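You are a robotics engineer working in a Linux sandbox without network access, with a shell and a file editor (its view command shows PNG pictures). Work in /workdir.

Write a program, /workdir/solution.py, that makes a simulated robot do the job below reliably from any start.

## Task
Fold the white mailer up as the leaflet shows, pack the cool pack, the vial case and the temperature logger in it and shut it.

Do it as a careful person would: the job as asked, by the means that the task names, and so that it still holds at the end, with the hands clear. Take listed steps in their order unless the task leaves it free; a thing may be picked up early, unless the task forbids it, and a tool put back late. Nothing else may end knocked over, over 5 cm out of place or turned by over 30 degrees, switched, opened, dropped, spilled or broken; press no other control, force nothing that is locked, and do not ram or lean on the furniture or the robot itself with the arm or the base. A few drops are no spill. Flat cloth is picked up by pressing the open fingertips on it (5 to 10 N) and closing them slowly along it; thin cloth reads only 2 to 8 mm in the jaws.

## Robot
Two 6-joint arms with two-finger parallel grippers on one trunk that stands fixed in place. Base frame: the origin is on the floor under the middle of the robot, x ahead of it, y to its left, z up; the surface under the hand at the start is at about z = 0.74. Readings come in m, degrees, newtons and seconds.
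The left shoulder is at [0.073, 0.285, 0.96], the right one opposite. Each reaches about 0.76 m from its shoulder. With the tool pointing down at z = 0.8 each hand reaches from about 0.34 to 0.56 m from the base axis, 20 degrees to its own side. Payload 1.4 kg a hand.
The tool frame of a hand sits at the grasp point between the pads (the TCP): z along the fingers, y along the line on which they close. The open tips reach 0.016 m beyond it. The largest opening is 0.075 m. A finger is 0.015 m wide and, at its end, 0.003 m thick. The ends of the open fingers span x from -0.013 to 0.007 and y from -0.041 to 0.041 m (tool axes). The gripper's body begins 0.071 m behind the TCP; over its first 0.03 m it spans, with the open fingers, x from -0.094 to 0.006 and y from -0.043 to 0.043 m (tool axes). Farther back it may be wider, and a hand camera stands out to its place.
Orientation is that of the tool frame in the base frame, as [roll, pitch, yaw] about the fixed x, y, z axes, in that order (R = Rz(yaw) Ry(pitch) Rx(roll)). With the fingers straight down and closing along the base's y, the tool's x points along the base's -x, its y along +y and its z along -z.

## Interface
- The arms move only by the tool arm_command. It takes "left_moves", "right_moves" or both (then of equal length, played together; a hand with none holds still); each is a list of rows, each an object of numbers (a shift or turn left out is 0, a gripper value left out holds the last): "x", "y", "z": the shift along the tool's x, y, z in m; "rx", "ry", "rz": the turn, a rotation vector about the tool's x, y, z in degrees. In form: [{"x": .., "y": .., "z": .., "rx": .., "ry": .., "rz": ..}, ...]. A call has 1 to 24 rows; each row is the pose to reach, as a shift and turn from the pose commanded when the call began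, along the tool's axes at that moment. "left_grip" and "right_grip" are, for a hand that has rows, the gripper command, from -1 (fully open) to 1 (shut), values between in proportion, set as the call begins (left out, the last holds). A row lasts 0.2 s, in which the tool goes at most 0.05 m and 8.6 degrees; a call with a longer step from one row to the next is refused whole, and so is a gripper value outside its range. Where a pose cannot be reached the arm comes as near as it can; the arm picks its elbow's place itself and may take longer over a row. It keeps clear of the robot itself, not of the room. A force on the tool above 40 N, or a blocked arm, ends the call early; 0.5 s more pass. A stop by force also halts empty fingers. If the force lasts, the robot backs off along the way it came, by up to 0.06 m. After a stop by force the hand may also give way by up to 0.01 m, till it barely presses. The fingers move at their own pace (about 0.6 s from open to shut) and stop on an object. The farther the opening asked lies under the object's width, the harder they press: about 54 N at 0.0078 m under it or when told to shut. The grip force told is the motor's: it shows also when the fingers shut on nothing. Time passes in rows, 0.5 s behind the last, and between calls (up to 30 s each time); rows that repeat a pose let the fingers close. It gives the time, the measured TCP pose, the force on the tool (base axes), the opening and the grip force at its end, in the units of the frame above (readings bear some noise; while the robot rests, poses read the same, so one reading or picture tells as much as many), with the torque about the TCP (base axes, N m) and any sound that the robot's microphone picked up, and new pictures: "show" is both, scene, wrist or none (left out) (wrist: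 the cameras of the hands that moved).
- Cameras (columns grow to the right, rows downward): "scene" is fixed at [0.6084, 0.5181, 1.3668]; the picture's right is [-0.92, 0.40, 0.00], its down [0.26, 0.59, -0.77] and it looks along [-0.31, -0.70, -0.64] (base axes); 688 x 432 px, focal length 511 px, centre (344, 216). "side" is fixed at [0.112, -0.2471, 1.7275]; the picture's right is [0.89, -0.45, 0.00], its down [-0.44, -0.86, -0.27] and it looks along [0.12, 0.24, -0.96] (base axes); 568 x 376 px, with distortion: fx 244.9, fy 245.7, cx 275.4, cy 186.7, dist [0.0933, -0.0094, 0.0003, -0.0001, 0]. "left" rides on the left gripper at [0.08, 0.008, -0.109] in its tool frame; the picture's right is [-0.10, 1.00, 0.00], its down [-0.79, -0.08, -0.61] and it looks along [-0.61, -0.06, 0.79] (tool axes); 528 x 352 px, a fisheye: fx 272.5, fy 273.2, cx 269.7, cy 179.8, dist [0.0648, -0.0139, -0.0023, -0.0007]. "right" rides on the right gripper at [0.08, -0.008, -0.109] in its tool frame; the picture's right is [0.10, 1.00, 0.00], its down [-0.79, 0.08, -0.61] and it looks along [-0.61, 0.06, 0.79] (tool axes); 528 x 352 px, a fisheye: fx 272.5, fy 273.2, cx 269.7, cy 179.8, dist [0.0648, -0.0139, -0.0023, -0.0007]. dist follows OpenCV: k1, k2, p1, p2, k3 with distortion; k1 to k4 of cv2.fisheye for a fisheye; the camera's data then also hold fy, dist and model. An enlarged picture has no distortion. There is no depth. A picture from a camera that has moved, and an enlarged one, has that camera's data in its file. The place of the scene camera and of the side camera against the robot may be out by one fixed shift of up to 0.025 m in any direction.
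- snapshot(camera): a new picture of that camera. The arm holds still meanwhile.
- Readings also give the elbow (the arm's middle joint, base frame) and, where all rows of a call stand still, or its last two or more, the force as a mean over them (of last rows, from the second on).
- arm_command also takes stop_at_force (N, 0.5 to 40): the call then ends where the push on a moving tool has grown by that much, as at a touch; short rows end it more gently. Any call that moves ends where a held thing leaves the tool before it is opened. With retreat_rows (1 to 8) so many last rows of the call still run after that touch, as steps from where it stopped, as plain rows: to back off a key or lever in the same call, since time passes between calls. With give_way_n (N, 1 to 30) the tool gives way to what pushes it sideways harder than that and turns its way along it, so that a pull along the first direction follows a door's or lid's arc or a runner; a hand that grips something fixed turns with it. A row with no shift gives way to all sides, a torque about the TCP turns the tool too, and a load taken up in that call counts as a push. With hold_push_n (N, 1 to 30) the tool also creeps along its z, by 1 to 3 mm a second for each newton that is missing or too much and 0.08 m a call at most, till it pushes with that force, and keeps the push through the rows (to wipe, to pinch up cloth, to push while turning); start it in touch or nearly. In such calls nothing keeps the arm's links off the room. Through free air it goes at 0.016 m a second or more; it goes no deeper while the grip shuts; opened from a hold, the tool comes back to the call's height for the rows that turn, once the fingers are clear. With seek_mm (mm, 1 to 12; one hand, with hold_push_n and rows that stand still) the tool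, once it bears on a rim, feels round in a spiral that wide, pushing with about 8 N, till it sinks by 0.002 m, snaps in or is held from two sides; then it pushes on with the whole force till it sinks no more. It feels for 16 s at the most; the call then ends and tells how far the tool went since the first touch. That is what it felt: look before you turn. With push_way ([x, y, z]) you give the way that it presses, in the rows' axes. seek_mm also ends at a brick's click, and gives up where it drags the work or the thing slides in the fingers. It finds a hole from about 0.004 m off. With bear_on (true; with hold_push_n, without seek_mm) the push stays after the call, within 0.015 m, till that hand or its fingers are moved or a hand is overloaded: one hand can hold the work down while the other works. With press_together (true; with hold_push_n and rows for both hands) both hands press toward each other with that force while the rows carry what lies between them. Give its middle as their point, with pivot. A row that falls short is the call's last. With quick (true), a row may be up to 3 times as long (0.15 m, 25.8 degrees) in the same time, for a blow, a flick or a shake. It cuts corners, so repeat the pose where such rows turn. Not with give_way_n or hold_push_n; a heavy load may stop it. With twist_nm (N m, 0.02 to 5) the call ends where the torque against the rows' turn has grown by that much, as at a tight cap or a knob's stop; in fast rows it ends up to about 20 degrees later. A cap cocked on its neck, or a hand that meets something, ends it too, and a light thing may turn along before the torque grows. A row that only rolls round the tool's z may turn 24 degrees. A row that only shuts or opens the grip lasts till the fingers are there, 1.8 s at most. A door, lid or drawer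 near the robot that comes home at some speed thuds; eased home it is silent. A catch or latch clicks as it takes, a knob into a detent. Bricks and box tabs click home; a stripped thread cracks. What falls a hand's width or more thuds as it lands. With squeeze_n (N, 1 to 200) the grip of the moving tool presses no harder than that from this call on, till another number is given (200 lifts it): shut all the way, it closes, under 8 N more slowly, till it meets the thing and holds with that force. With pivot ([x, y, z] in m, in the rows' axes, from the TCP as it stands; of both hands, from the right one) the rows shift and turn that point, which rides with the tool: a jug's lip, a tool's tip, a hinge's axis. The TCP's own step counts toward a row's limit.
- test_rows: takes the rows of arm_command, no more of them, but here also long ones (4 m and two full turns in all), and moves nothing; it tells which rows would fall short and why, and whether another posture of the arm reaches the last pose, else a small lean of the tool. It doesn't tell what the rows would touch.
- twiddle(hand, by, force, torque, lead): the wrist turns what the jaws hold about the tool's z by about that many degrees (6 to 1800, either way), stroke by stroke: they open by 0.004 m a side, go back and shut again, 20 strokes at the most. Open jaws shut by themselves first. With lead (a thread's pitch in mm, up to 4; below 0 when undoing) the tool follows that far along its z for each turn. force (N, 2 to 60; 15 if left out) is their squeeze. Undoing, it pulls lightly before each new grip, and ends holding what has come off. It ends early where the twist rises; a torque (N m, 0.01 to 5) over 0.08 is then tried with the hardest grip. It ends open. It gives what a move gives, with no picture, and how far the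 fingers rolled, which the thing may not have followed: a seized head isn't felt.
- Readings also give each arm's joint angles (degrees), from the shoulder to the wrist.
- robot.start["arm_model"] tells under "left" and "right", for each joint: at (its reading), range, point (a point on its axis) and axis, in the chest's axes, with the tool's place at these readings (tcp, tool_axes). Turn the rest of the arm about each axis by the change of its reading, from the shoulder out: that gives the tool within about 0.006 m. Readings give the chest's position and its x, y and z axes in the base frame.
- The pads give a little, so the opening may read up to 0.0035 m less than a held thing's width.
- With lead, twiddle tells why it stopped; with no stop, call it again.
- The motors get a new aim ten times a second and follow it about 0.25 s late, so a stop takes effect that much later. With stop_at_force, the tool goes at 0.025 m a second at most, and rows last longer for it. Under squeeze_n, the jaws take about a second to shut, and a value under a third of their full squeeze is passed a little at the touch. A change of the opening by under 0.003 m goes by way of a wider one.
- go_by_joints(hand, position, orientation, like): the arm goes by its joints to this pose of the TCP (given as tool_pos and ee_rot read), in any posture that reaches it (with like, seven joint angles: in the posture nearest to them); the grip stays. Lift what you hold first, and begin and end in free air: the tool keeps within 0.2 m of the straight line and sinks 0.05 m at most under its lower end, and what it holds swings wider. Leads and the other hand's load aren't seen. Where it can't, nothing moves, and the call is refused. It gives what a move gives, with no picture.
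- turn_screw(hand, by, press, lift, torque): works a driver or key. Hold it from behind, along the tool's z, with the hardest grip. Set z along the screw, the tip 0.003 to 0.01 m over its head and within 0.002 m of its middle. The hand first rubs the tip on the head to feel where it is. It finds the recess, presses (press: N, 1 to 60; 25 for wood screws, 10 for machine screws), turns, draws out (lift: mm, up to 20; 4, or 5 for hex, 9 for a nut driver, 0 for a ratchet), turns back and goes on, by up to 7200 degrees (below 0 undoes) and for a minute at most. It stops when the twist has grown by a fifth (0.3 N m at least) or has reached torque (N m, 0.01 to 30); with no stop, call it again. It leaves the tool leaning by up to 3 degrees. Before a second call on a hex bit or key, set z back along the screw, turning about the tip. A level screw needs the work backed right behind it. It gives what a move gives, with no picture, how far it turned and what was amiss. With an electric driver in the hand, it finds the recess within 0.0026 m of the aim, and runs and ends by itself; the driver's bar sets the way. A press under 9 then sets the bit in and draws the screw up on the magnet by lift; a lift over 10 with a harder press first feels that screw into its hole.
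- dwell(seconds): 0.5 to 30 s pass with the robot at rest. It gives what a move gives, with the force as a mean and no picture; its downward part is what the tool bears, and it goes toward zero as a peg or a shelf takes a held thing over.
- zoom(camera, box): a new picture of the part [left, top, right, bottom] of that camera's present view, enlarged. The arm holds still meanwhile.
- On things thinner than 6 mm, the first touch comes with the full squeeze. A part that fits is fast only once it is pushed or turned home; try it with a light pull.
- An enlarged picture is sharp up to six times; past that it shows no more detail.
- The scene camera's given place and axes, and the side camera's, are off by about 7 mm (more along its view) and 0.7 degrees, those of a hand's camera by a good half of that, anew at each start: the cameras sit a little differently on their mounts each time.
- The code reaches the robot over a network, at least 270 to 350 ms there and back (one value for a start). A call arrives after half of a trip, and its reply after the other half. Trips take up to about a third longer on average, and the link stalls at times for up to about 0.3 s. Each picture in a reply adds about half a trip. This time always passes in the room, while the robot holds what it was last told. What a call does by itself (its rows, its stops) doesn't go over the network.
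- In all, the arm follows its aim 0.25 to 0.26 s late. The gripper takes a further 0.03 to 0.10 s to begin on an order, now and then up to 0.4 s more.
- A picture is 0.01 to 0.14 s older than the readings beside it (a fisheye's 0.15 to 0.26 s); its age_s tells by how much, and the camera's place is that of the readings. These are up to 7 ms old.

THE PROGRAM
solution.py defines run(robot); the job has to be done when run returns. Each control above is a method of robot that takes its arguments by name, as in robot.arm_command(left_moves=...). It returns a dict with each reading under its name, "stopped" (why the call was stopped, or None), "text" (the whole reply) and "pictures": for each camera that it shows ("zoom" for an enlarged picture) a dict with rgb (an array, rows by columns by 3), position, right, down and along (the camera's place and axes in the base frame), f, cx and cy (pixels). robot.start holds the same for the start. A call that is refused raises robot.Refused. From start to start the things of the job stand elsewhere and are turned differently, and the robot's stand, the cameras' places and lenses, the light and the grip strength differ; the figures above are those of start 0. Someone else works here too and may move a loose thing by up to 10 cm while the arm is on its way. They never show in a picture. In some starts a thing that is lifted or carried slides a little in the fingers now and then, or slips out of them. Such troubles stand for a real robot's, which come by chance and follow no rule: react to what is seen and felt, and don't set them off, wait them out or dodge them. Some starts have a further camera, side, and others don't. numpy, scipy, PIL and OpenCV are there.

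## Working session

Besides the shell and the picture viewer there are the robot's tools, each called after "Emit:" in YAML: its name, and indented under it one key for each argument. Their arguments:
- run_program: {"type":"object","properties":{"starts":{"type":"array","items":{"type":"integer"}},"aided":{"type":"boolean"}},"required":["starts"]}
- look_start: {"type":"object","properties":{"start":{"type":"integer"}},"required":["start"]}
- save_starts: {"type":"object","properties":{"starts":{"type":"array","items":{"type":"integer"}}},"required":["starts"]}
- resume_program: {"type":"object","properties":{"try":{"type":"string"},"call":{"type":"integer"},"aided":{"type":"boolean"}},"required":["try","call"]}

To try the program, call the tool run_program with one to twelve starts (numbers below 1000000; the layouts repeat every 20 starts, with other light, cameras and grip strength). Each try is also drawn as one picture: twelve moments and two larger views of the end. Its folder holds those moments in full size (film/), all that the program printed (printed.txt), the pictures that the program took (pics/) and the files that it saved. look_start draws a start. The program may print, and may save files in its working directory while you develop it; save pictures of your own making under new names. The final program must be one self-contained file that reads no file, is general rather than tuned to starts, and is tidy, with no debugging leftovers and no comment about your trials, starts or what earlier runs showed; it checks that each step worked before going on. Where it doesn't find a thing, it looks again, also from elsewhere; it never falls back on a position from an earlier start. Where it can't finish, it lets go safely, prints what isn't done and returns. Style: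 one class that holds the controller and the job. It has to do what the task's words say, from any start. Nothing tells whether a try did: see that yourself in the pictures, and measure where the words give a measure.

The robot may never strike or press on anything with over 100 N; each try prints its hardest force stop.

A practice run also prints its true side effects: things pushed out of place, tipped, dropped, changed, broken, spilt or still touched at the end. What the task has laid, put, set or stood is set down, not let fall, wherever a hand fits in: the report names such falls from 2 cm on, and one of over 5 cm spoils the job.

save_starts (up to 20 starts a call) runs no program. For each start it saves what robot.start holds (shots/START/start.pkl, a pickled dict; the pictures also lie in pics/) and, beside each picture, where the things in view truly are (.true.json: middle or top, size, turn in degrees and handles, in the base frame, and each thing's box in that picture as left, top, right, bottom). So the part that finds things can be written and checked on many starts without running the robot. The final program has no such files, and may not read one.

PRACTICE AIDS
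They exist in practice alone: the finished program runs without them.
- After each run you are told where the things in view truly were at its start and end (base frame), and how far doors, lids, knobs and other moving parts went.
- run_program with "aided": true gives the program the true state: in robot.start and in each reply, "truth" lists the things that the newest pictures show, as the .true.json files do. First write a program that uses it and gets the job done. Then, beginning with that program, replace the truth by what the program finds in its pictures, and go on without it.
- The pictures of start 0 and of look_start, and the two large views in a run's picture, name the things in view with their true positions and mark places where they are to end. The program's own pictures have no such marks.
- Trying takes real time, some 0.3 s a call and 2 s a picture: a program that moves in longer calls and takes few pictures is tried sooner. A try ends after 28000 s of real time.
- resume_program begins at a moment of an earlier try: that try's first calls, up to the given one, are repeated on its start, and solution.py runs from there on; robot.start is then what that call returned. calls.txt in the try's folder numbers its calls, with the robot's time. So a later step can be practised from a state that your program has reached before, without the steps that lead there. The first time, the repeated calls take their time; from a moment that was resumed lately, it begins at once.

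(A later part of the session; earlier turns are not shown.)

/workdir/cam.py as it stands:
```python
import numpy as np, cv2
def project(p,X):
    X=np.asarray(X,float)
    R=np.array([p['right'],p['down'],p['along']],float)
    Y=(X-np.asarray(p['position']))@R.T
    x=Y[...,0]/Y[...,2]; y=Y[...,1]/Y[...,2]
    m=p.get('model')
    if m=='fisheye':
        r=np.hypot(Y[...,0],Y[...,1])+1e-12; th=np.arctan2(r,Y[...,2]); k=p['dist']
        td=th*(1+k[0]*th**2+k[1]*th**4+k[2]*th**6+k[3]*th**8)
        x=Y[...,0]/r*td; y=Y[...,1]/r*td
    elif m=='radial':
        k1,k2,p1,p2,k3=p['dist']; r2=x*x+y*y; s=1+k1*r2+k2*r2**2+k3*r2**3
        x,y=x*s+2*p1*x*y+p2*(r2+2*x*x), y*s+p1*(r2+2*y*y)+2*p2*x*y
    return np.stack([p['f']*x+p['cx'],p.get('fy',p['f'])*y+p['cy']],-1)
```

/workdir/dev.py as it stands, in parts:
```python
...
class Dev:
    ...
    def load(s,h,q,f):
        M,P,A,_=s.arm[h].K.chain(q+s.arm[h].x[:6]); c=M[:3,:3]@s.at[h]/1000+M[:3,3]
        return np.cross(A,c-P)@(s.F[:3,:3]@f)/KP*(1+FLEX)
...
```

```bash
cd /workdir; cat calib.py model.py body.py; cat t6.py; cat look.py fake.py last.sh
```

```text
import numpy as np
from kin import *
from model import *
from scipy.optimize import least_squares
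def camT(p): return T(p['position'],Rot.from_matrix(np.array([p['right'],p['down'],p['along']]).T).as_matrix())
MOUNT={'left':T([0.0803,0.008,-0.1095],rv(np.radians([-28.44,-31.37,91.76]))),'right':T([0.0803,-0.0078,-0.109],rv(np.radians([-30.55,-27.71,81.08])))}
def tips(w): return np.array([[0.0055,-w/2-0.0015,0.015],[0.0055,w/2+0.0015,0.015]])
class Arm:
    def __init__(s,m,h):
        s.K=Kin(m); s.h=h; s.x=np.zeros(18)
    def mount(s): return MOUNT[s.h]@T(s.x[12:15],rv(s.x[15:18]))
    def sag(s,q):
        M,P,A,_=s.K.chain(q); c=M[:3,:3]@[-0.04,0,-0.11]+M[:3,3]
        t=np.array([A[j]@np.cross(c-P[j],[0,0,-1.]) for j in range(6)])
        return t*[0,0.012,0.012,0.085,0.06,0]
    def true(s,q): return T(s.x[6:9],rv(s.x[9:12]))@s.K.fk(q+s.x[:6]+s.sag(q))
    def solve(s,G,q):
        q1,e=s.K.ik(np.linalg.inv(T(s.x[6:9],rv(s.x[9:12])))@G,q+s.x[:6])
        return q1-s.x[:6]-s.sag(q1-s.x[:6]),e
PRIOR=np.r_[[0.01]*3,[0.04]*3,[0.003]*3,[0.006]*3,0.003,0.003,0.006,[0.007]*3]
def fit_arm(arm,obs,tipobs):
    def f(x):
        arm.x=x; out=[x/PRIOR]; Cm=arm.mount()
        for q,o,L in obs:
            C=arm.true(q)@Cm
            out.append(L@np.r_[C[:3,3]-o[:3,3],rlog(C[:3,:3]@o[:3,:3].T)])
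        for w,v in tipobs:
            Y=(tips(w)-Cm[:3,3])@Cm[:3,:3]; Y/=np.linalg.norm(Y,axis=1)[:,None]
            out.append((Y-v).ravel()/0.001)
        return np.concatenate(out)
    r=least_squares(f,arm.x,x_scale=PRIOR); arm.x=r.x
    return r.cost
def whiten(C): return np.linalg.inv(np.linalg.cholesky(C*0.2+np.diag([0.8e-3**2]*3+[0.003**2]*3)))
import numpy as np, cv2
from scipy.spatial.transform import Rotation as Rot
from cam import project
HALF=[(-110,0),]
def outline():
    notch=[(-110+10.5*np.cos(a),10.5*np.sin(a)) for a in np.radians([0,30,60,90])]
    h=notch+[(-110,91),(-108.5,91),(-107,113),(-93,138),(-59,138),(-55,134.5),(-55,91),(-51.5,91),(-51.5,93.4),(-52.7,100),(-52.7,153.5),(-48.3,153.5),(-48,159),(-45.7,216.5),(-10,216.5),(-8,219.5),
      (8,219.5),(10,216.5),(45.7,216.5),(48,159),(48.3,153.5),(52.7,153.5),(52.7,100),(51.5,93.4),(51.5,91),(55,91),(55,134.5),(59,138),(93,138),(107,113),(108.5,91),(110.4,91),(110.4,83),(113.5,83),(114.5,90),(119,100),(127,110),(138,120),(155.5,132.5),(186.5,132.5),(204,83),(210.5,83),(210.5,78),(241,78)]
    h+=[(241+22*np.sin(a),56+22*np.cos(a)) for a in np.radians([22.5,45,67.5,90])]
    h=np.array(h); return np.vstack([h,(h*[1,-1])[::-1][:-1]])/1000
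OUT=outline()
def edge_samples(poly,step=0.006,minlen=0.012):
    P=[];N=[];I=[]
    area=np.sum(poly[:,0]*np.roll(poly[:,1],-1)-poly[:,1]*np.roll(poly[:,0],-1))
    for i,(a,b) in enumerate(zip(poly,np.roll(poly,-1,0))):
        L=np.linalg.norm(b-a)
        if L<minlen: continue
        d=(b-a)/L; n=np.array([d[1],-d[0]])*np.sign(area)
        for s in np.linspace(0.003,L-0.003,max(2,int(L/step))): P.append(a+d*s);N.append(n);I.append(i)
    return np.array(P),np.array(N),np.array(I)
EP,EN,EI=edge_samples(OUT)
def to_world(pose,P,z=0.743):
    x,y,a=pose; c,s=np.cos(a),np.sin(a)
    return np.stack([x+c*P[...,0]-s*P[...,1],y+s*P[...,0]+c*P[...,1],0*P[...,0]+z],-1)
def moved(p,d):
    q=dict(p); R=Rot.from_rotvec(d[3:]).as_matrix()
    q['position']=np.asarray(p['position'])+d[:3]
    for k in ('right','down','along'): q[k]=R@p[k]
    return q
def cardness(rgb):
    f=cv2.GaussianBlur(rgb.astype(np.float32),(0,0),0.7)
    return np.log(f[...,0]+8)
def sample(im,q):
    q=q.astype(np.float32)
    return cv2.remap(im,q[...,0].reshape(-1,q.shape[-2]),q[...,1].reshape(-1,q.shape[-2]),cv2.INTER_LINEAR,borderMode=cv2.BORDER_REPLICATE).reshape(q.shape[:-1]+im.shape[2:])
def fit_cam(p,pose,coarse=True,prior=(0.02,0.1)):
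    rgb=p['rgb']; H,W=rgb.shape[:2]
    X=to_world(pose,EP); X2=to_world(pose,EP+EN*0.001)
    im=cardness(rgb)
    dark=cv2.morphologyEx((cv2.GaussianBlur(rgb,(0,0),1).max(2)<0.0+np.percentile(rgb[...,1],90)*0.42).astype(np.uint8),cv2.MORPH_OPEN,np.ones((7,7)))
    dark=cv2.dilate(dark,np.ones((5,5))).astype(np.float32)
    d=np.zeros(6)
    def qn(d):
        c=moved(p,d); q=project(c,X); t=project(c,to_world(pose,EP+EN[:,::-1]*[1,-1]*0.001))-q
        n=t[:,::-1]*[1,-1]; n/=np.linalg.norm(n,axis=1)[:,None]
        n*=np.sign(np.sum(n*(project(c,X2)-q),1))[:,None]
        return q,n
    if coarse:
        sm=cv2.GaussianBlur(im,(0,0),2.0); best=(-1e9,)
        g=np.arange(-45,46,3.)*p['f']/272; G=np.stack(np.meshgrid(g,g),-1).reshape(-1,2)
        for yaw in np.radians(np.arange(-8,9,2)):
            dd=np.r_[0,0,0,np.asarray(p['along'])*yaw]; q,n=qn(dd)
            Q=q[None]+G[:,None]
            ok=(Q[...,0]>3)&(Q[...,0]<W-4)&(Q[...,1]>3)&(Q[...,1]<H-4)&(sample(dark,Q)<0.5)
            s=(np.clip(sample(sm,Q-3*n)-sample(sm,Q+3*n),-0.2,0.25)*ok).sum(1); k=s.argmax()
            if s[k]>best[0]: best=(s[k],yaw,G[k])
        d[3:]=np.asarray(p['along'])*best[1]-np.asarray(p['down'])*best[2][0]/p['f']+np.asarray(p['right'])*best[2][1]/p['f']
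    for it,r in enumerate([10,8,6,4,3,3,2,2]):
        q,n=qn(d); s=np.arange(-r-1,r+1.01,0.5)
        Q=q[:,None]+n[:,None]*s[None,:,None]
        v=sample(np.exp(im),Q); g=(v[:,:-2]-v[:,2:])/v.max(1)[:,None]; k=g[:,1:-1].argmax(1)+1; i=np.arange(len(k))
        a,b,c=g[i,k-1],g[i,k],g[i,k+1]
        off=s[k+1]+0.5*np.clip(0.5*(a-c)/(a-2*b+c-1e-9),-1,1)
        ok=(b>0.04)&(q[:,0]>3)&(q[:,0]<W-4)&(q[:,1]>3)&(q[:,1]<H-4)&(sample(dark,Q).max(1)<0.5)
        J=np.stack([np.sum((project(moved(p,d+np.eye(6)[j]*1e-5),X)-q)*n,1)/1e-5 for j in range(6)],1)
        st=np.zeros(6); L=np.diag([1/prior[0]**2]*3+[1/prior[1]**2]*3)*4
        for _ in range(5):
            e=off-J@st; w=ok/(1+(e/(r*0.25))**2)**2
            st=np.linalg.solve((J.T*w)@J+L,(J.T*w)@off-L@d)
        d+=st
    e=off-J@st; inl=ok&(abs(e)<1)
    return d,inl,e,np.linalg.inv((J.T*w)@J+L)
def draw(p,pose,scale=2):
    im=cv2.resize(p['rgb'][:,:,::-1],None,fx=scale,fy=scale,interpolation=cv2.INTER_CUBIC)
    P,_,_=edge_samples(OUT,0.004,0.006)
    for q in project(p,to_world(pose,P)): cv2.circle(im,tuple(np.round((q+0.5)*scale-0.5).astype(int)),1,(0,0,255),-1)
    return im
def rays(p,q):
    q=np.asarray(q,float); x=(q[...,0]-p['cx'])/p['f']; y=(q[...,1]-p['cy'])/p.get('fy',p['f'])
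    m=p.get('model')
    if m=='fisheye':
        td=np.hypot(x,y)+1e-12; th=td.copy(); k=p['dist']
        for _ in range(12): th=td/(1+k[0]*th**2+k[1]*th**4+k[2]*th**6+k[3]*th**8)
        v=np.stack([x/td*np.sin(th),y/td*np.sin(th),np.cos(th)],-1)
    else:
        v=np.stack([x,y,0*x+1],-1); v/=np.linalg.norm(v,axis=-1,keepdims=True)
    return v
def find_tip(p,guess):
    x0,y0=int(guess[0])-32,int(guess[1])-25
    g=cv2.resize(p['rgb'][y0:y0+60,x0:x0+64,1].astype(np.float32),None,fx=4,fy=4,interpolation=cv2.INTER_CUBIC)
    lo=np.percentile(g[-40:],15); hi=np.percentile(g[:60],30)
    for _ in range(2):
        m=cv2.morphologyEx((g<(lo+hi)/2).astype(np.uint8),cv2.MORPH_OPEN,cv2.getStructuringElement(2,(9,9)))
        n,lab=cv2.connectedComponents(m); k=np.bincount(lab[-1],minlength=2)[1:].argmax()+1
        ys,xs=np.nonzero(lab==k); top=ys.min(); x=xs[ys<top+10].mean()
        hi=np.median(g[max(0,top-20):max(1,top-8),int(x)-8:int(x)+8]); lo=np.median(g[top+10:top+24,int(x)-4:int(x)+4])
    return np.array([x0+(x+0.5)/4-0.5,y0+top/4-0.5])
import numpy as np
from kin import *
def seg(a,b,r,n): return np.c_[np.linspace(a,b,n),np.full(n,r)]
def finger_pts(w,fine=True):
    P=[]
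    for d in ([0,4,9,15,21,28,36,44,52,60,68,76,83] if fine else [0,15,28,44,58,70,83]):
        th=np.interp(d,[0,28,68],[3,7,24]); x0=np.interp(d,[0,50,60,70],[-8,-53,-70,-95]); x1=np.interp(d,[0,30],[5,7])
        for x in np.linspace(x0,x1,max(2,int((x1-x0)/(9 if fine else 16))+2)):
            for s in (-1,1):
                P.append([x,s*(w/2+th),16-d]); P.append([x,s*w/2,16-d])
    return np.array(P)/1000
def hand_spheres(h,w):
    F=finger_pts(w,False); S=[np.c_[F,np.zeros(len(F))]]
    for x in (-0.082,-0.044,-0.006): S.append(seg([x,-0.034,-0.080],[x,0.034,-0.080],0.013,5))
    S.append(seg([-0.044,0,-0.11],[-0.044,0,-0.17],0.032,4))
    S.append(seg([-0.08,0,-0.11],[-0.08,0,-0.115],0.02,1))
    y=0.008 if h=='left' else -0.008
    S.append(seg([-0.02,0,-0.135],[0.085,y,-0.122],0.008,8)); S.append([[0.089,y,-0.121,0.022]])
    return np.vstack(S)
def arm_spheres(K,q,h,w):
    M,P,A,Ms=K.chain(q); S=hand_spheres(h,w); S[:,:3]=S[:,:3]@M[:3,:3].T+M[:3,3]
    c=M[:3,:3]@[-0.0433,0,-0.1668]+M[:3,3]
    up=np.cross(A[2],P[3]-P[2]); up/=np.linalg.norm(up); up*=np.sign(up[2])
    L=[seg(P[1],P[2],0.042,8),seg(P[2]+up*0.055,P[3],0.036,9),seg(P[3]-A[3]*0.02,P[3]+A[3]*0.02,0.038,2),seg(P[3],c,0.033,3),seg(c,c+(P[4]-c)/np.linalg.norm(P[4]-c)*0.06,0.033,3)]
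    return np.vstack([S]+L)
def gap(A,B):
    return (np.linalg.norm(A[:,None,:3]-B[None,:,:3],axis=2)-A[:,None,3]-B[None,:,3]).min()
def platform_gap(S):
    S=S[np.r_[0:len(S)-25,len(S)-12:len(S)]]
    return (np.linalg.norm(np.maximum(0,np.maximum([-0.14,-0.43,0.80]-S[:,:3],S[:,:3]-[0.15,0.43,0.855])),axis=1)-S[:,3]).min()
import pickle
from calib import *
np.set_printoptions(precision=1,suppress=True,linewidth=200)
st=pickle.load(open('shots/9/start.pkl','rb'))
res=pickle.load(open('cal9.pkl','rb')); X={}
for h in ('left','right'):
    a=Arm(st['arm_model'][h],h); D=[r for r in res if r[0]==h]
    obs=[(joints(r[1],h),camT(moved(r[2],r[3])),whiten(r[5])) for r in D]
    Q=[]
    for r in D:
        p=r[2]; M=read(r[1],h)
        try: Q.append([find_tip(p,g) for g in project(p,tips(0.075)@M[:3,:3].T+M[:3,3])])
        except Exception: pass
    Q=np.array(Q); print(np.median(Q,0).ravel(),np.percentile(Q,75,0).ravel()-np.percentile(Q,25,0).ravel())
    v=rays(p,np.median(Q,0))
    for n,t in ((6,[(0.075,v)]),(24,[]),(24,[(0.075,v)])):
        c=fit_arm(a,obs[:n],t); x=a.x
        E=np.array([diff(o@np.linalg.inv(a.mount()),a.true(q)) for q,o,L in obs])
        print(h,n,'%.1f'%c,np.sqrt((E**2).mean(0)),np.degrees(x[:6]),x[6:9]*1000,np.degrees(x[9:12]),x[12:15]*1000,np.degrees(x[15:]))
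    X[h]=a.x
pickle.dump(X,open('x9.pkl','wb'))
# draws planned hand poses with the mailer (three orthographic views)
import numpy as np, cv2, body, mail
from kin import *
def dense_hand(w):
    P=[]
    for d in np.arange(0,84,3.):
        th=np.interp(d,[0,28,68],[3,7,24]); x0=np.interp(d,[0,50,60,70],[-8,-53,-70,-95])
        for x in np.linspace(x0,5,int((5-x0)/3)+2):
            for s in (-1,1): P+=[[x,s*(w/2+th),16-d,0],[x,s*w/2,16-d,0]]
    return np.array(P)
def spheres(d,h,q=None,w=None):
    q=d.qn[h] if q is None else q; a=d.arm[h]; w=d.w[h] if w is None else w
    S=body.arm_spheres(a.K,q+a.x[:6]+a.sag(q),h,w); S=S[S[:,3]>0]
    B=np.linalg.inv(d.F)@T(a.x[6:9],rv(a.x[9:12])); S[:,:3]=S[:,:3]@B[:3,:3].T+B[:3,3]; S*=1000
    M=np.linalg.inv(d.F)@a.true(q); Fp=dense_hand(w); Fp[:,:3]=Fp[:,:3]@M[:3,:3].T+M[:3,3]*1000
    return np.vstack([Fp,S]),M
def near(d,h,ang,q=None,w=None,lim=8):
    S,M=spheres(d,h,q,w); out=[]
    for k,(g,i) in mail.clearance(S,ang).items():
        if g<lim: out.append((k,round(g),tuple(np.round((S[i,:3]-M[:3,3]*1000)@M[:3,:3]).astype(int).tolist())))
    low=(S[:,2]-S[:,3]); i=low.argmin()
    if low[i]<lim and S[i,3]>0: out.append(('table',round(low[i])))
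    return out
def draw(d,ang,hands=('left','right'),name=''):
    ims=[]
    for A,c in (([[1,0,0],[0,0,-1]],(230,300)),([[0,-1,0],[0,0,-1]],(230,300)),([[0,-1,0],[-1,0,0]],(230,165))):
        im=np.full((330,460,3),255,np.uint8); A=np.array(A)*1.0; pr=lambda X:np.round(X@A.T+c).astype(np.int32)
        for h,col in zip(('left','right'),((200,120,0),(0,140,0))):
            if h not in hands: continue
            S,_=spheres(d,h)
            for p,r in zip(pr(S[:,:3]),S[:,3]): cv2.circle(im,tuple(map(int,p)),int(r),col,1)
        for k,M in mail.frames(ang).items():
            P=mail.PAN[k][3]; cv2.polylines(im,[pr(np.c_[P,np.full(len(P),1.5)]@M[:3,:3].T+M[:3,3])],True,(0,0,255),1)
        cv2.putText(im,name,(5,20),0,0.6,(0,0,0),1); ims.append(im)
    return np.hstack(ims)
# offline dry run of an experiment: checks limits and gaps
import sys,pickle,importlib,os; sys.path.insert(0,'/workdir')
from dev import *
class Fake:
    class Refused(Exception): pass
    def __init__(s,start=9):
        s.start=pickle.load(open(f'/workdir/shots/{start}/start.pkl','rb')); s.K={h:Kin(s.start['arm_model'][h]) for h in H}; s.q={h:joints(s.start,h) for h in H}; s.r={k:v for k,v in s.start.items()}; s.r['stopped']=None
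        s.r={k:v for k,v in s.r.items() if k.startswith(('left_','right_','stopped'))}; s.r['truth']=[]
    def arm_command(s,**a):
        for h in H:
            if h+'_moves' in a:
                M=s.K[h].fk(s.q[h])
                for m in a[h+'_moves']: s.q[h],e=s.K[h].ik(M@T([m['x'],m['y'],m['z']],rv(np.radians([m['rx'],m['ry'],m['rz']]))),s.q[h])
                s.r[h+'_joint angles']=list(np.insert(np.degrees(s.q[h]),2,0))
        return dict(s.r)
    def zoom(s,**a): return dict(pictures=dict(zoom=dict(rgb=np.zeros((432,688,3),np.uint8))))
    def snapshot(s,camera): return dict(pictures={camera:dict(rgb=np.zeros((432,688,3),np.uint8))})
    def dwell(s,**a): return dict(s.r)
if __name__=='__main__':
    os.makedirs('/tmp/fk',exist_ok=True); os.chdir('/tmp/fk')
    import dev; oi=dev.Dev.__init__
    def ni(s,robot,*a,**k):
        oi(s,robot,*a,**k); robot.q=dict(s.q)
    dev.Dev.__init__=ni
    import solution; solution.run(Fake())
    L=open('log.txt').read().split('\n')
    seen={}
    for i,l in enumerate(L):
        if l.startswith(('LIMIT','GAP','PLAT')): seen[l[:3],next((x[:20] for x in L[i:] if x[:1].isdigit()),'')]=l
    for k in list(seen)[:8]: print(k[1],'>>',seen[k][:70])
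    for l in L:
        if l.startswith('NEAR'): print(l[:170])
    print(L[-2])
#!/bin/bash
D=$(ls -d /workdir/runs/* | sort -V | tail -1); echo $D; cat $D/log.txt | cut -c1-290; for f in $D/sheet*.jpg; do cp $f /workdir/v/; done; tail -n 8 $D/printed.txt
```

```bash
cd /workdir; cat poses.json; echo; cat items.json | cut -c1-3000; echo; cat runs/049_start9/log.txt | cut -c1-220; cat runs/043_start9/log.txt | cut -c1-220
```

```text
{"0": [0.287, -0.175, 0.5793821274354314], "1": [0.376, -0.155, 0.05749053448331232], "2": [0.269, -0.108, 0.43691601018101345], "3": [0.283, -0.104, 0.15573349858721608], "4": [0.292, 0.051, 0.20943951023931956], "5": [0.264, 0.006, 0.07181871218451108], "6": [0.377, 0.053, -0.2617993877991494], "7": [0.306, -0.063, -0.21944735775616153], "8": [0.47, -0.135, 0.11012951673739124], "9": [0.355, 0.002, -0.07402715891255873], "10": [0.374, -0.055, 0.13962634015954636], "11": [0.38, -0.052, 0.43691601018101345], "12": [0.38, -0.086, 0.17453292519943295], "13": [0.328, 0.032, 0.17453292519943295], "14": [0.247, -0.056, 0.021527774214961548], "15": [0.471, 0.053, 0.47123889803846897], "16": [0.269, 0.066, 0.0454232794215772], "17": [0.369, -0.084, -0.2513590869843447], "18": [0.432, -0.085, 0.40803050793021844], "19": [0.434, -0.129, 0.21892781203435163]}
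{"0": {"cool pack": [0.294, 0.214, -73.0, 0.044, 0.072, 0.017], "vial case": [0.481, -0.347, -109.0, 0.036, 0.07, 0.018], "temperature logger": [0.321, -0.45, -161.0, 0.028, 0.058, 0.016]}, "1": {"cool pack": [0.49, 0.167, -37.0, 0.044, 0.072, 0.017], "vial case": [0.527, -0.344, 169.0, 0.036, 0.07, 0.018], "temperature logger": [0.292, -0.343, 163.0, 0.028, 0.058, 0.016]}, "2": {"cool pack": [0.514, 0.158, 38.0, 0.044, 0.072, 0.017], "vial case": [0.371, -0.366, -70.0, 0.036, 0.07, 0.018], "temperature logger": [0.315, -0.438, 92.0, 0.028, 0.058, 0.016]}, "3": {"cool pack": [0.506, 0.187, 175.0, 0.044, 0.072, 0.017], "vial case": [0.519, -0.249, 106.0, 0.036, 0.07, 0.018], "temperature logger": [0.483, -0.339, 134.0, 0.028, 0.058, 0.016]}, "4": {"cool pack": [0.415, 0.298, 109.0, 0.044, 0.072, 0.017], "vial case": [0.453, -0.26, -10.0, 0.036, 0.07, 0.018], "temperature logger": [0.519, -0.137, -74.0, 0.028, 0.058, 0.016]}, "5": {"cool pack": [0.531, 0.292, -148.0, 0.044, 0.072, 0.017], "vial case": [0.401, -0.163, 44.0, 0.036, 0.07, 0.018], "temperature logger": [0.294, -0.334, -3.0, 0.028, 0.058, 0.016]}, "6": {"cool pack": [0.417, 0.419, -11.0, 0.044, 0.072, 0.017], "vial case": [0.556, -0.183, -130.0, 0.036, 0.07, 0.018], "temperature logger": [0.43, -0.269, -24.0, 0.028, 0.058, 0.016]}, "7": {"cool pack": [0.474, 0.174, 70.0, 0.044, 0.072, 0.017], "vial case": [0.292, -0.341, 153.0, 0.036, 0.07, 0.018], "temperature logger": [0.458, -0.302, 48.0, 0.028, 0.058, 0.016]}, "8": {"cool pack": [0.577, 0.156, -59.0, 0.044, 0.072, 0.017], "vial case": [0.673, -0.313, 69.0, 0.036, 0.07, 0.018], "temperature logger": [0.668, -0.401, -25.0, 0.028, 0.058, 0.016]}, "9": {"cool pack": [0.512, 0.362, 169.0, 0.044, 0.072, 0.017], "vial case": [0.294, -0.297, 171.0, 0.036, 0.07, 0.018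], "temperature logger": [0.497, -0.34, 153.0, 0.028, 0.058, 0.016]}, "10": {"cool pack": [0.53, 0.356, 88.0, 0.044, 0.072, 0.017], "vial case": [0.598, -0.363, 16.0, 0.036, 0.07, 0.018], "temperature logger": [0.552, -0.227, -59.0, 0.028, 0.058, 0.016]}, "11": {"cool pack": [0.352, 0.28, 64.0, 0.044, 0.072, 0.017], "vial case": [0.624, -0.385, -49.0, 0.036, 0.07, 0.018], "temperature logger": [0.301, -0.242, -100.0, 0.028, 0.058, 0.016]}, "12": {"cool pack": [0.42, 0.279, 13.0, 0.044, 0.072, 0.017], "vial case": [0.581, -0.432, 129.0, 0.036, 0.07, 0.018], "temperature logger": [0.368, -0.372, -21.0, 0.028, 0.058, 0.016]}, "13": {"cool pack": [0.462, 0.309, -161.0, 0.044, 0.072, 0.017], "vial case": [0.34, -0.275, -103.0, 0.036, 0.07, 0.018], "temperature logger": [0.513, -0.237, 60.0, 0.028, 0.058, 0.016]}, "14": {"cool pack": [0.204, 0.368, 169.0, 0.044, 0.072, 0.017], "vial case": [0.354, -0.277, 117.0, 0.036, 0.07, 0.018], "temperature logger": [0.349, -0.394, 57.0, 0.028, 0.058, 0.016]}, "15": {"cool pack": [0.456, 0.352, 37.0, 0.044, 0.072, 0.017], "vial case": [0.47, -0.372, -80.0, 0.036, 0.07, 0.018], "temperature logger": [0.498, -0.268, 9.0, 0.028, 0.058, 0.016]}, "16"

302 tophold | l [-8.9 85.7 68.6] e[-0.8  0.2  0.6] f[ 0.4  0.7 16.5] | B=83.1 F=84.4 Lfe=89.4 Li=92.7 Lo=89.5 Lt=86.6 Lw=87.1 Rt=82.1 Rw=90.3 lid=-0.8 pos=[0, 0, 2, 0, 0] tuck=50.8
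303 above [ 51.6 -19.1 208.2] [ 0.8 -0.5 -0.8] w 50.3 F=84.4 B=83.1 lid=-0.8 tuck=50.8 pos=[0, 0, 2, 0, 0]
304 86 58 P[ 37.  180.8] wd50.0 F[ 0.2 -1. ] e[-3.9  2.9 -5.9] [ 41.  -10.7 188. ] [ 0.8 -0.3  1.4] w 50.3 F=84.4 B=83.1 lid=1.2 tuck=55.8 pos=[0, 0, 2, 0, 0]
305 95 68 P[ 11.8 171.1] wd50.0 F[-0.1 -1.7] e[2.7 1.  2.8] [  8.7  -9.2 170.2] [1.3 0.4 3.3] w 50.3 F=84.4 B=87.3 lid=9.5 tuck=72.8 pos=[0, 0, 1, 0, 0]
306 108 76 P[-13.3 154.3] wd50.0 F[-0.1 -2.4] e[-1.1  1.3  3.3] [-12.2  -9.5 152.8] [1.7 0.9 3.8] w 49.9 F=84.4 B=91.3 lid=14.9 tuck=85.1 pos=[0, 0, 1, 0, 0]
307 120 84 P[-30.  134.3] wd50.0 F[ 1. -3.] e[-2.9  1.6 -2.3] [-26.8  -9.7 138. ] [0.9 0.3 3.2] w 49.9 F=84.4 B=91.3 lid=25.4 tuck=90.2 pos=[0, 0, 1, 0, 0]
308 130 90 P[-40.  116.1] wd46.3 F[ 2.  -3.3] e[0.2 2.3 2.2] [-40.2 -10.4 115.7] [0.4 1.3 3.8] w 46.3 F=84.4 B=91.3 lid=39.2 tuck=94.0 pos=[0, 0, 1, 0, 0]
309 137 99 P[-41.  102.7] wd44.9 F[ 3.2 -3.8] e[-1.7  3.4  0.7] [-39.3 -11.6 103.7] [-0.1 -0.3  4.6] w 43.4 F=84.4 B=91.3 lid=44.5 tuck=105.3 pos=[0, -1, 1, 0, 0]
310 143 107 P[-40.2  92.8] wd41.9 F[ 3.4 -3.9] e[-1.4  3.6 -1.1] [-39.  -11.8  95.5] [-0.7  0.3  4.7] w 42.0 F=84.4 B=91.3 lid=48.5 tuck=110.9 pos=[0, -1, 1, 0, 0]
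  NOTE ['stopped in row 2 (right hand): the held thing left the tool; the commanded pose is now the measured one']
  STOP stopped in row 2 (right hand): the held thing left the tool; the commanded pose is now the measured one
311 149 111 P[-40.9  83.5] wd40.5 F[ 3.7 -3.8] e[ -3.1   1.7 -10.2] [-38.7  -9.9  95.8] [-2.4 -1.9  2.5] w 44.2 F=84.4 B=None lid=48.5 tuck=106.8 pos=[3, -1, 1, 0, 0]
312 156 109 P[-43.9  74.2] wd40.3 F[ 4.6 -3.5] e[-9.2  2.5  4.1] [-34.7 -10.6  71.5] [-1.2 -0.1  3.3] w 39.7 F=84.4 B=None lid=68.4 tuck=106.6 pos=[12, -1, 1, 1, 0]
313 163 105 P[-46.6  64.7] wd41.4 F[ 5.6 -2.9] e[-11.2   2.7   2.7] [-35.5 -10.7  63.3] [0.8 0.5 1.4] w 40.6 F=83.4 B=None lid=74.3 tuck=103.6 pos=[14, -2, 1, 1, 0]
314 PIC in F=83.2 Li=92.7 Lo=89.5 Lt=86.6 Lw=90.0 Rfe=89.4 Ri=97.8 Rt=81.5 Rw=90.2 lid=73.8 pos=[15, -2, 1, 1, 0] tuck=98.0
  NOTE ['stopped in row 4 (right hand): the held thing left the tool; the commanded pose is now the measured one']
  STOP stopped in row 4 (right hand): the held thing left the tool; the commanded pose is now the measured one
315 level [ 4.4 -9.9 80.1] [1.8 2.5 0.6] w 41.5 F=83.2 B=None lid=74.2 tuck=98.0 pos=[16, -1, 1, 1, 0]
316 open [ -7.  -12.2  76.6] [-2.1 -2.5  4.6] w 72.6 F=83.1 B=None lid=77.0 tuck=97.0 pos=[2, -2, 1, 0, 0]
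317 down [-13.9 -14.4  61.2] [1.7 0.9 8.4] w 72.1 F=83.1 B=None lid=91.4 tuck=88.0 pos=[-3, -4, 1, 0, 0]
318 hard [-14.5 -14.2  60.4] [ 1.2  0.9 13.1] w 72.6 F=83.1 B=None lid=91.4 tuck=88.0 pos=[-3, -4, 1, 0, 0]
319 PIC hard F=83.1 Lfe=89.4 Li=92.7 Lo=89.5 Lt=86.6 Lw=90.0 Rfe=89.4 Rt=81.4 Rw=90.2 lid=91.4 pos=[-3, -4, 1, 0, 0] tuck=88.0
320 off [-11.7 -10.9 118.9] [-0.5 -1.1 -0.7] w 72.6 F=83.1 B=None lid=91.4 tuck=88.0 pos=[-3, -4, 1, 0, 0]
325 SEE lid F=83.1 Lt=86.6 Rfe=89.4 Ri=97.8 Ro=89.6 Rt=81.4 Rw=90.2 lid=91.4 pos=[-3, -4, 1, 0, 0] tuck=88.0
326 PIC end F=83.1 Lt=86.6 Rfe=89.4 Ri=97.8 Ro=89.6 Rt=81.4 Rw=90.2 lid=91.4 pos=[-3, -4, 1, 0, 0] tuck=88.0
329 SEE later F=83.1 Lt=86.6 Rfe=89.4 Ri=97.8 Ro=89.6 Rt=81.4 Rw=90.2 lid=91.4 pos=[-3, -4, 1, 0, 0] tuck=88.0
calls 329
181 hold | l [18.4 26.5  7.6] e[0.5 1.5 3.6] f[-1.7  0.1  9.2] | B=83.5 F=83.5 Lbe=-31.4 Lfe=-32.0 Lt=1.0 Lw=-6.2 Rbe=89.4 Ri=96.3 Ro=89.5 lid=-1.3 pos=[0, 0, 1, 0, 0]
182 drag | l [ 1.6 24.8  7.6] e[ 7.2 -1.   3.5] f[ 4.7 -1.   6.7] | B=83.5 F=83.5 Lbe=-31.4 Lfe=-32.0 Lt=1.0 Lw=-6.2 Rbe=89.4 Ri=96.3 Ro=89.5 pos=[-14, -2, 1, 0, 0]
[388.   -5.7] -6.170175095029614
187 hold | r [ 17.9 -35.3   6.6] e[0.  0.8 2.6] f[-0.8 -1.1 20.8] | B=83.5 F=83.5 Lbe=-31.4 Rbe=89.4 Rfe=89.4 Ri=96.3 Ro=89.5 Rt=82.9 Rw=12.8 pos=[0, 0, 1, 0, 0]
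189 Lbe to 10 F 1.2 -> a 17.5 r 35.5 side -3.9 [1.7 0.  0. ] Lbe 21.0 [0, 0, 1, 0, 0]
190 Lbe to 52 F 0.5 -> a 47.7 r 37.7 side -3.9 [ 2.4  0.8 -1.7] Lbe 48.8 [0, 0, 1, 0, 0]
191 Lbe to 83 F 1.0 -> a 79.6 r 35.6 side -2.5 [ 1.5  0.7 -0.6] Lbe 79.1 [0, 0, 1, 0, 0]
192 Lbe to 102 F 1.5 -> a 100.6 r 36.3 side -2.5 [ 1.   1.1 -0.8] Lbe 98.4 [0, 0, 1, 0, 0]
195 Lbe to 75 F 1.0 -> a 85.8 r 32.5 side 1.0 [ 1.1  0.4 -1.2] Lbe 77.7 [0, 0, 1, 0, 0]
196 Lbe to 121 F 0.0 -> a 117.0 r 35.2 side 1.2 [-1.2  1.6  0.7] Lbe 112.2 [0, 0, 1, 0, 0]
197 Lbe to 152 F 0.3 -> a 144.9 r 35.9 side -1.2 [-0.9  1.3  0.9] Lbe 141.8 [0, 0, 1, 0, 0]
198 Lbe to 168 F 0.7 -> a 154.8 r 34.9 side -3.0 [-3.6  4.5  3.9] Lbe 153.2 [0, 0, 1, 0, 0]
199 Lbe to 168 F 2.3 -> a 160.1 r 33.2 side -0.7 [-1.9  2.7  1.7] Lbe 158.0 [0, 0, 1, 0, 0]
200 Lbe to 168 F 3.1 -> a 163.7 r 31.8 side 0.8 [-3.3  3.7  1.5] Lbe 162.1 [0, 0, 1, 0, 0]
201 Lbe to 168 F 3.6 -> a 167.2 r 31.9 side 1.5 [-2.   3.1 -0.2] Lbe 166.1 [0, 0, 1, 0, 0]
205 Lfe to -5 F 1.2 -> a 2.6 r 35.8 side -3.0 [-1.4 -0.1 -0.6] Lfe 2.9 [0, 0, 1, 0, 0]
206 Lfe to 38 F 0.8 -> a 33.9 r 35.7 side 1.9 [-1.2  0.2  0.4] Lfe 35.9 [0, 0, 1, 0, 0]
207 Lfe to 69 F 1.0 -> a 67.6 r 31.2 side 0.8 [-2.2  1.3 -0.1] Lfe 67.3 [0, 0, 1, 0, 0]
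208 Lfe to 103 F 1.1 -> a 103.5 r 31.9 side 1.7 [-2.5  2.1  1. ] Lfe 96.7 [1, 0, 1, 0, 0]
209 Lfe to 139 F 1.0 -> a 141.6 r 32.7 side 1.6 [-2.   2.3  0.9] Lfe 132.2 [1, 0, 1, 0, 0]
210 Lfe to 164 F 0.8 -> a 169.2 r 35.3 side 3.9 [ 1.9 -0.8 -1. ] Lfe 159.5 [1, 0, 1, 0, 0]
213 done | | B=83.5 F=84.6 Lbe=94.0 Lfe=83.0 Rbe=89.4 Rfe=89.4 Ri=96.4 Ro=89.5 Rt=82.9 Rw=12.8 pos=[1, 0, 1, 0, 0]
calls 215
218 hold | r [ 16.9 -34.7   5. ] e[-1.   0.5  1.1] f[-0.2 -0.5 19.1] | B=83.5 F=84.6 Lbe=94.0 Lfe=83.0 Rbe=89.4 Rfe=89.4 Ri=96.4 Ro=89.5 Rt=82.9 Rw=12.8 pos=[0, 0, 1, 0, 0]
221 40 [  8.3 173.7  66.2] [-1.4  1.8 -1.6] [ 2.3  1.8 -0.9] w 0.0 F=84.6 B=83.5 Lo=24.6 Lt=9.0 Li=31.4 pos=[0, 0, 1, 0, 0]
222 55 [ 10.9 150.5  82. ] [1.2 0.6 0.9] [0.1 1.3 0.1] w 63.6 F=84.6 B=83.5 Lo=40.1 Lt=11.1 Li=35.6 pos=[0, 0, 1, 0, 0]
223 90 [14.8 92.8 78.1] [-2.8 -2.9  4.1] [0.3 3.1 2.9] w 63.6 F=None B=83.5 Lo=90.5 Lt=6.5 Li=22.2 pos=[0, 0, 1, 0, 0]
224 t20 [15.5 88.1 76.7] [-2.  -1.4 -0.1] [1.5 4.2 3.8] w 63.6 F=None B=83.4 Lo=91.4 Lt=14.3 Li=31.2 pos=[0, 0, 1, 0, 0]
225 t40 [15.2 84.7 74.7] [-2.4 -0.4  1.1] [-0.4  3.6  5.9] w 63.9 F=None B=83.4 Lo=91.8 Lt=26.5 Li=32.7 pos=[0, 0, 1, 0, 0]
226 t60 [12.5 76.  70.2] [-5.3 -3.9  0.3] [0.4 1.2 4.3] w 63.9 F=None B=83.4 Lo=91.3 Lt=53.8 Li=33.9 pos=[0, 0, 1, 0, 0]
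227 t80 [11.8 75.9 58.6] [-6.3 -0.6 -5.2] [ 0.8 -0.2  3.1] w 64.2 F=None B=83.4 Lo=90.4 Lt=89.1 Li=34.1 pos=[0, 0, 1, 0, 0]
228 t95 [10.3 74.8 50.9] [-7.7  0.2 -7.5] [ 1.3 -0.4  4.2] w 64.2 F=None B=83.5 Lo=89.7 Lt=90.6 Li=47.0 pos=[0, 0, 1, 0, 0]
229 t105 [ 5.4 77.3 39.2] [-12.2   4.1 -14. ] [ 0.9 -2.   1.9] w 64.2 F=None B=83.6 Lo=88.8 Lt=91.5 Li=64.7 pos=[0, 0, 1, 0, 0]
230 205 [ 4.1 51.5 43.7] [-13.2  -1.   -8.8] [-0.8  2.   1. ] w 49.8 F=None B=83.6 Lo=85.9 Lt=79.4 Li=46.2 pos=[0, 0, 1, 0, 0]
231 215 [ 4.6 53.5 36.1] [-12.6   0.1  -8.8] [-1.1  0.1 -0.4] w 44.1 F=None B=83.6 Lo=87.3 Lt=83.6 Li=50.1 pos=[0, 0, 1, 0, 0]
232 230 [ 6.8 55.8 28.6] [-10.6  -1.   -5.1] [-1.2  1.8  1.3] w 39.5 F=None B=83.6 Lo=88.6 Lt=89.6 Li=52.5 pos=[0, 0, 1, 0, 0]
233 pinch [12.8 83.3 22.1] [-5.2 -1.8 -1.6] [-2.3  2.3  3.2] w 16.5 F=None B=83.7 Lo=89.0 Lt=78.4 Li=91.0 pos=[0, 0, 1, 0, 0]
234 roll0 [12.  85.6 22.5] [-5.7  1.  -0.1] [-0.9  1.5  0.1] w 9.0 F=None B=83.7 Lo=89.9 Lt=70.0 Li=110.1 pos=[0, 0, 1, 0, 0]
235 roll-8 [13.2 85.  21.6] [-4.5  1.  -1.1] [-2.6  6.3  7.5] w 10.5 F=None B=83.7 Lo=90.4 Lt=76.1 Li=104.2 pos=[0, 0, 1, -1, 0]
  NOTE ['heard: click']
236 roll-15 [13.8 87.3 21.2] [-3.5  3.6 -1.4] [-0.3  5.6  6.3] w 15.9 F=None B=83.7 Lo=90.5 Lt=89.2 Li=91.3 pos=[0, -1, 1, -1, 0]
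237 roll0 [14.5 86.6 19.8] [-3.2  1.4 -2.9] [-0.9 -0.2  1.1] w 9.2 F=None B=83.7 Lo=89.8 Lt=88.1 Li=92.4 pos=[0, -1, 1, -1, 0]
238 open [14.9 87.5 19.5] [-2.7  2.3 -3.1] [-0.2 -1.   0.1] w 34.9 F=None B=83.7 Lo=89.5 Lt=87.2 Li=92.1 pos=[0, -1, 1, -1, 0]
244 SEE side Lfe=89.4 Li=92.1 Lo=89.5 Lt=87.2 Lw=-6.3 Rbe=89.4 Rfe=89.4 Ri=96.4 Ro=89.5 Rt=82.9 Rw=12.8 pos=[0, 0, 1, -1, 0]
245 PIC end Lfe=89.4 Li=92.1 Lo=89.5 Lt=87.2 Lw=-6.3 Rbe=89.4 Rfe=89.4 Ri=96.4 Ro=89.5 Rt=82.9 Rw=12.8 pos=[0, 0, 1, -1, 0]
calls 245
```

View /workdir/start0/pics/000_scene.png

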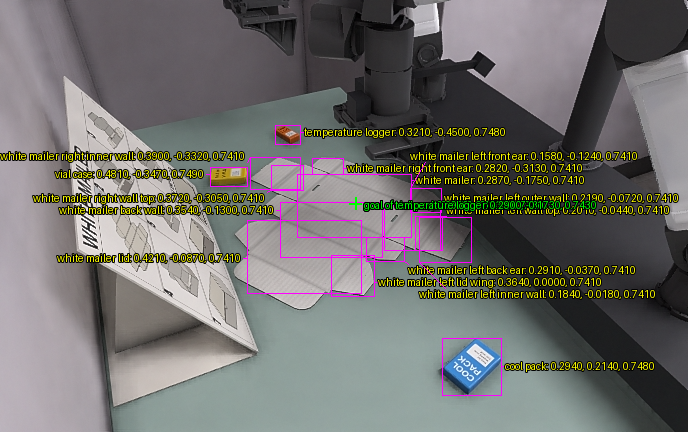

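```bash
cd /workdir; ls v | head -80; cat top2.py; python3 -c "
import pickle
s=pickle.load(open('shots/9/start.pkl','rb'))
print(s['arm_model']['left'])
print({k:(v if k!='rgb' else v.shape) for k,v in s['pictures']['left'].items()})
print(list(s.keys()))
"
```

```text
a.jpg
a.png
leafA.png
leafB.png
plan.png
rect.png
scene_0.png
scene_12.png
scene_16.png
scene_4.png
scene_8.png
sheet0.jpg
side_0.png
side_12.png
side_16.png
side_4.png
side_8.png
top.jpg
top.png
import pickle,json,numpy as np,cv2,glob
from cam import *
from model import *
P=json.load(open('poses.json')); tiles=[]; ITEMS={}
for i in range(20):
    d=pickle.load(open(f'shots/{i}/start.pkl','rb')); p=d['pictures']['scene']; S=0.0033
    X,Y=np.meshgrid(np.arange(0.9,0.05,-S),np.arange(0.57,-0.57,-S),indexing='ij')
    q=project(p,np.stack([X,Y,0*X+0.74],-1)).astype(np.float32)
    w=cv2.remap(p['rgb'],q[...,0],q[...,1],cv2.INTER_LINEAR)[:,:,::-1].copy()
    px=lambda A: np.round(np.c_[(0.57-A[:,1])/S,(0.9-A[:,0])/S]).astype(np.int32)
    cv2.polylines(w,[px(to_world((0.395,0,0),OUT))],True,(0,0,255),1)
    it={}
    for f in glob.glob(f'shots/{i}/pics/*.true.json'):
        L=json.load(open(f)); L=L if isinstance(L,list) else L['things']
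        for t in L:
            if t['name'] in ('cool pack','vial case','temperature logger'): it[t['name']]=t
    for n,t in it.items():
        c=np.array([[1,1],[1,-1],[-1,-1],[-1,1]])*np.array(t['size'][:2])/2
        cv2.polylines(w,[px(to_world((*t['centre'][:2],np.radians(t['yaw'])),c))],True,(255,0,255),1)
    ITEMS[i]={n:t['centre'][:2]+[t['yaw']]+t['size'] for n,t in it.items()}
    print(i,P[str(i)][:2],round(np.degrees(P[str(i)][2])),[(n[0],*v[:3]) for n,v in sorted(ITEMS[i].items())],list(d['pictures']).count('side'),np.round(p['position'],2))
    cv2.putText(w,str(i),(12,20),0,0.7,(0,255,255),2); tiles.append(w)
json.dump(ITEMS,open('items.json','w'))
cv2.imwrite('v/top.jpg',np.vstack([np.hstack(tiles[k:k+4]) for k in range(0,20,4)]))
{'at': [31.03, 15.73, 0.0, 93.22, 71.15, 89.81, 30.77], 'range': [[-148.0, 173.0], [-88.0, 118.0], [0.0, 0.0], [2.0, 175.0], [-88.0, 88.0], [2.0, 178.0], [-118.0, 118.0]], 'point': [[0.06, 0.3, -0.0409], [0.0771, 0.2897, 0.0], [0.0771, 0.2897, 0.0], [0.1384, 0.2528, 0.2541], [0.3537, 0.1233, 0.2313], [0.3875, 0.103, 0.1573], [0.3535, 0.1233, 0.122]], 'axis': [[0.0, 0.0, -1.0], [0.5155, 0.8569, 0.0], [0.0, 0.0, 0.0], [0.5155, 0.8569, 0.0], [0.5155, 0.8569, 0.0], [0.8569, -0.5155, -0.0016], [0.003, 0.002, 1.0]], 'slides': [False, False, False, False, False, False, False], 'tcp': [0.3091, 0.1232, -0.0088], 'tool_axes': [[-1.0, 0.0046, 0.003], [0.0046, 1.0, -0.002], [-0.003, -0.002, -1.0]]}
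{'position': array([0.2288, 0.1318, 1.0615]), 'right': array([ 0.1024,  0.9947, -0.004 ]), 'down': array([ 0.7882, -0.0786,  0.6104]), 'along': array([ 0.6069, -0.0656, -0.7921]), 'f': 272.5, 'cx': 269.7, 'cy': 179.8, 'fy': 273.2, 'dist': array([ 0.0648, -0.0139, -0.0023, -0.0007]), 'model': 'fisheye', 'age_s': 0.157, 'rgb': (352, 528, 3)}
['stopped', 'text', 't', 'left_tool_pos', 'left_ee_rot', 'left_wrist_force', 'left_ft_torque', 'left_gripper_width', 'left_gripper_force', 'left_joint angles', 'left_elbow', 'right_tool_pos', 'right_ee_rot', 'right_wrist_force', 'right_ft_torque', 'right_gripper_width', 'right_gripper_force', 'right_joint angles', 'right_elbow', 'chest position', 'chest axes', 'pictures', 'arm_model']
```

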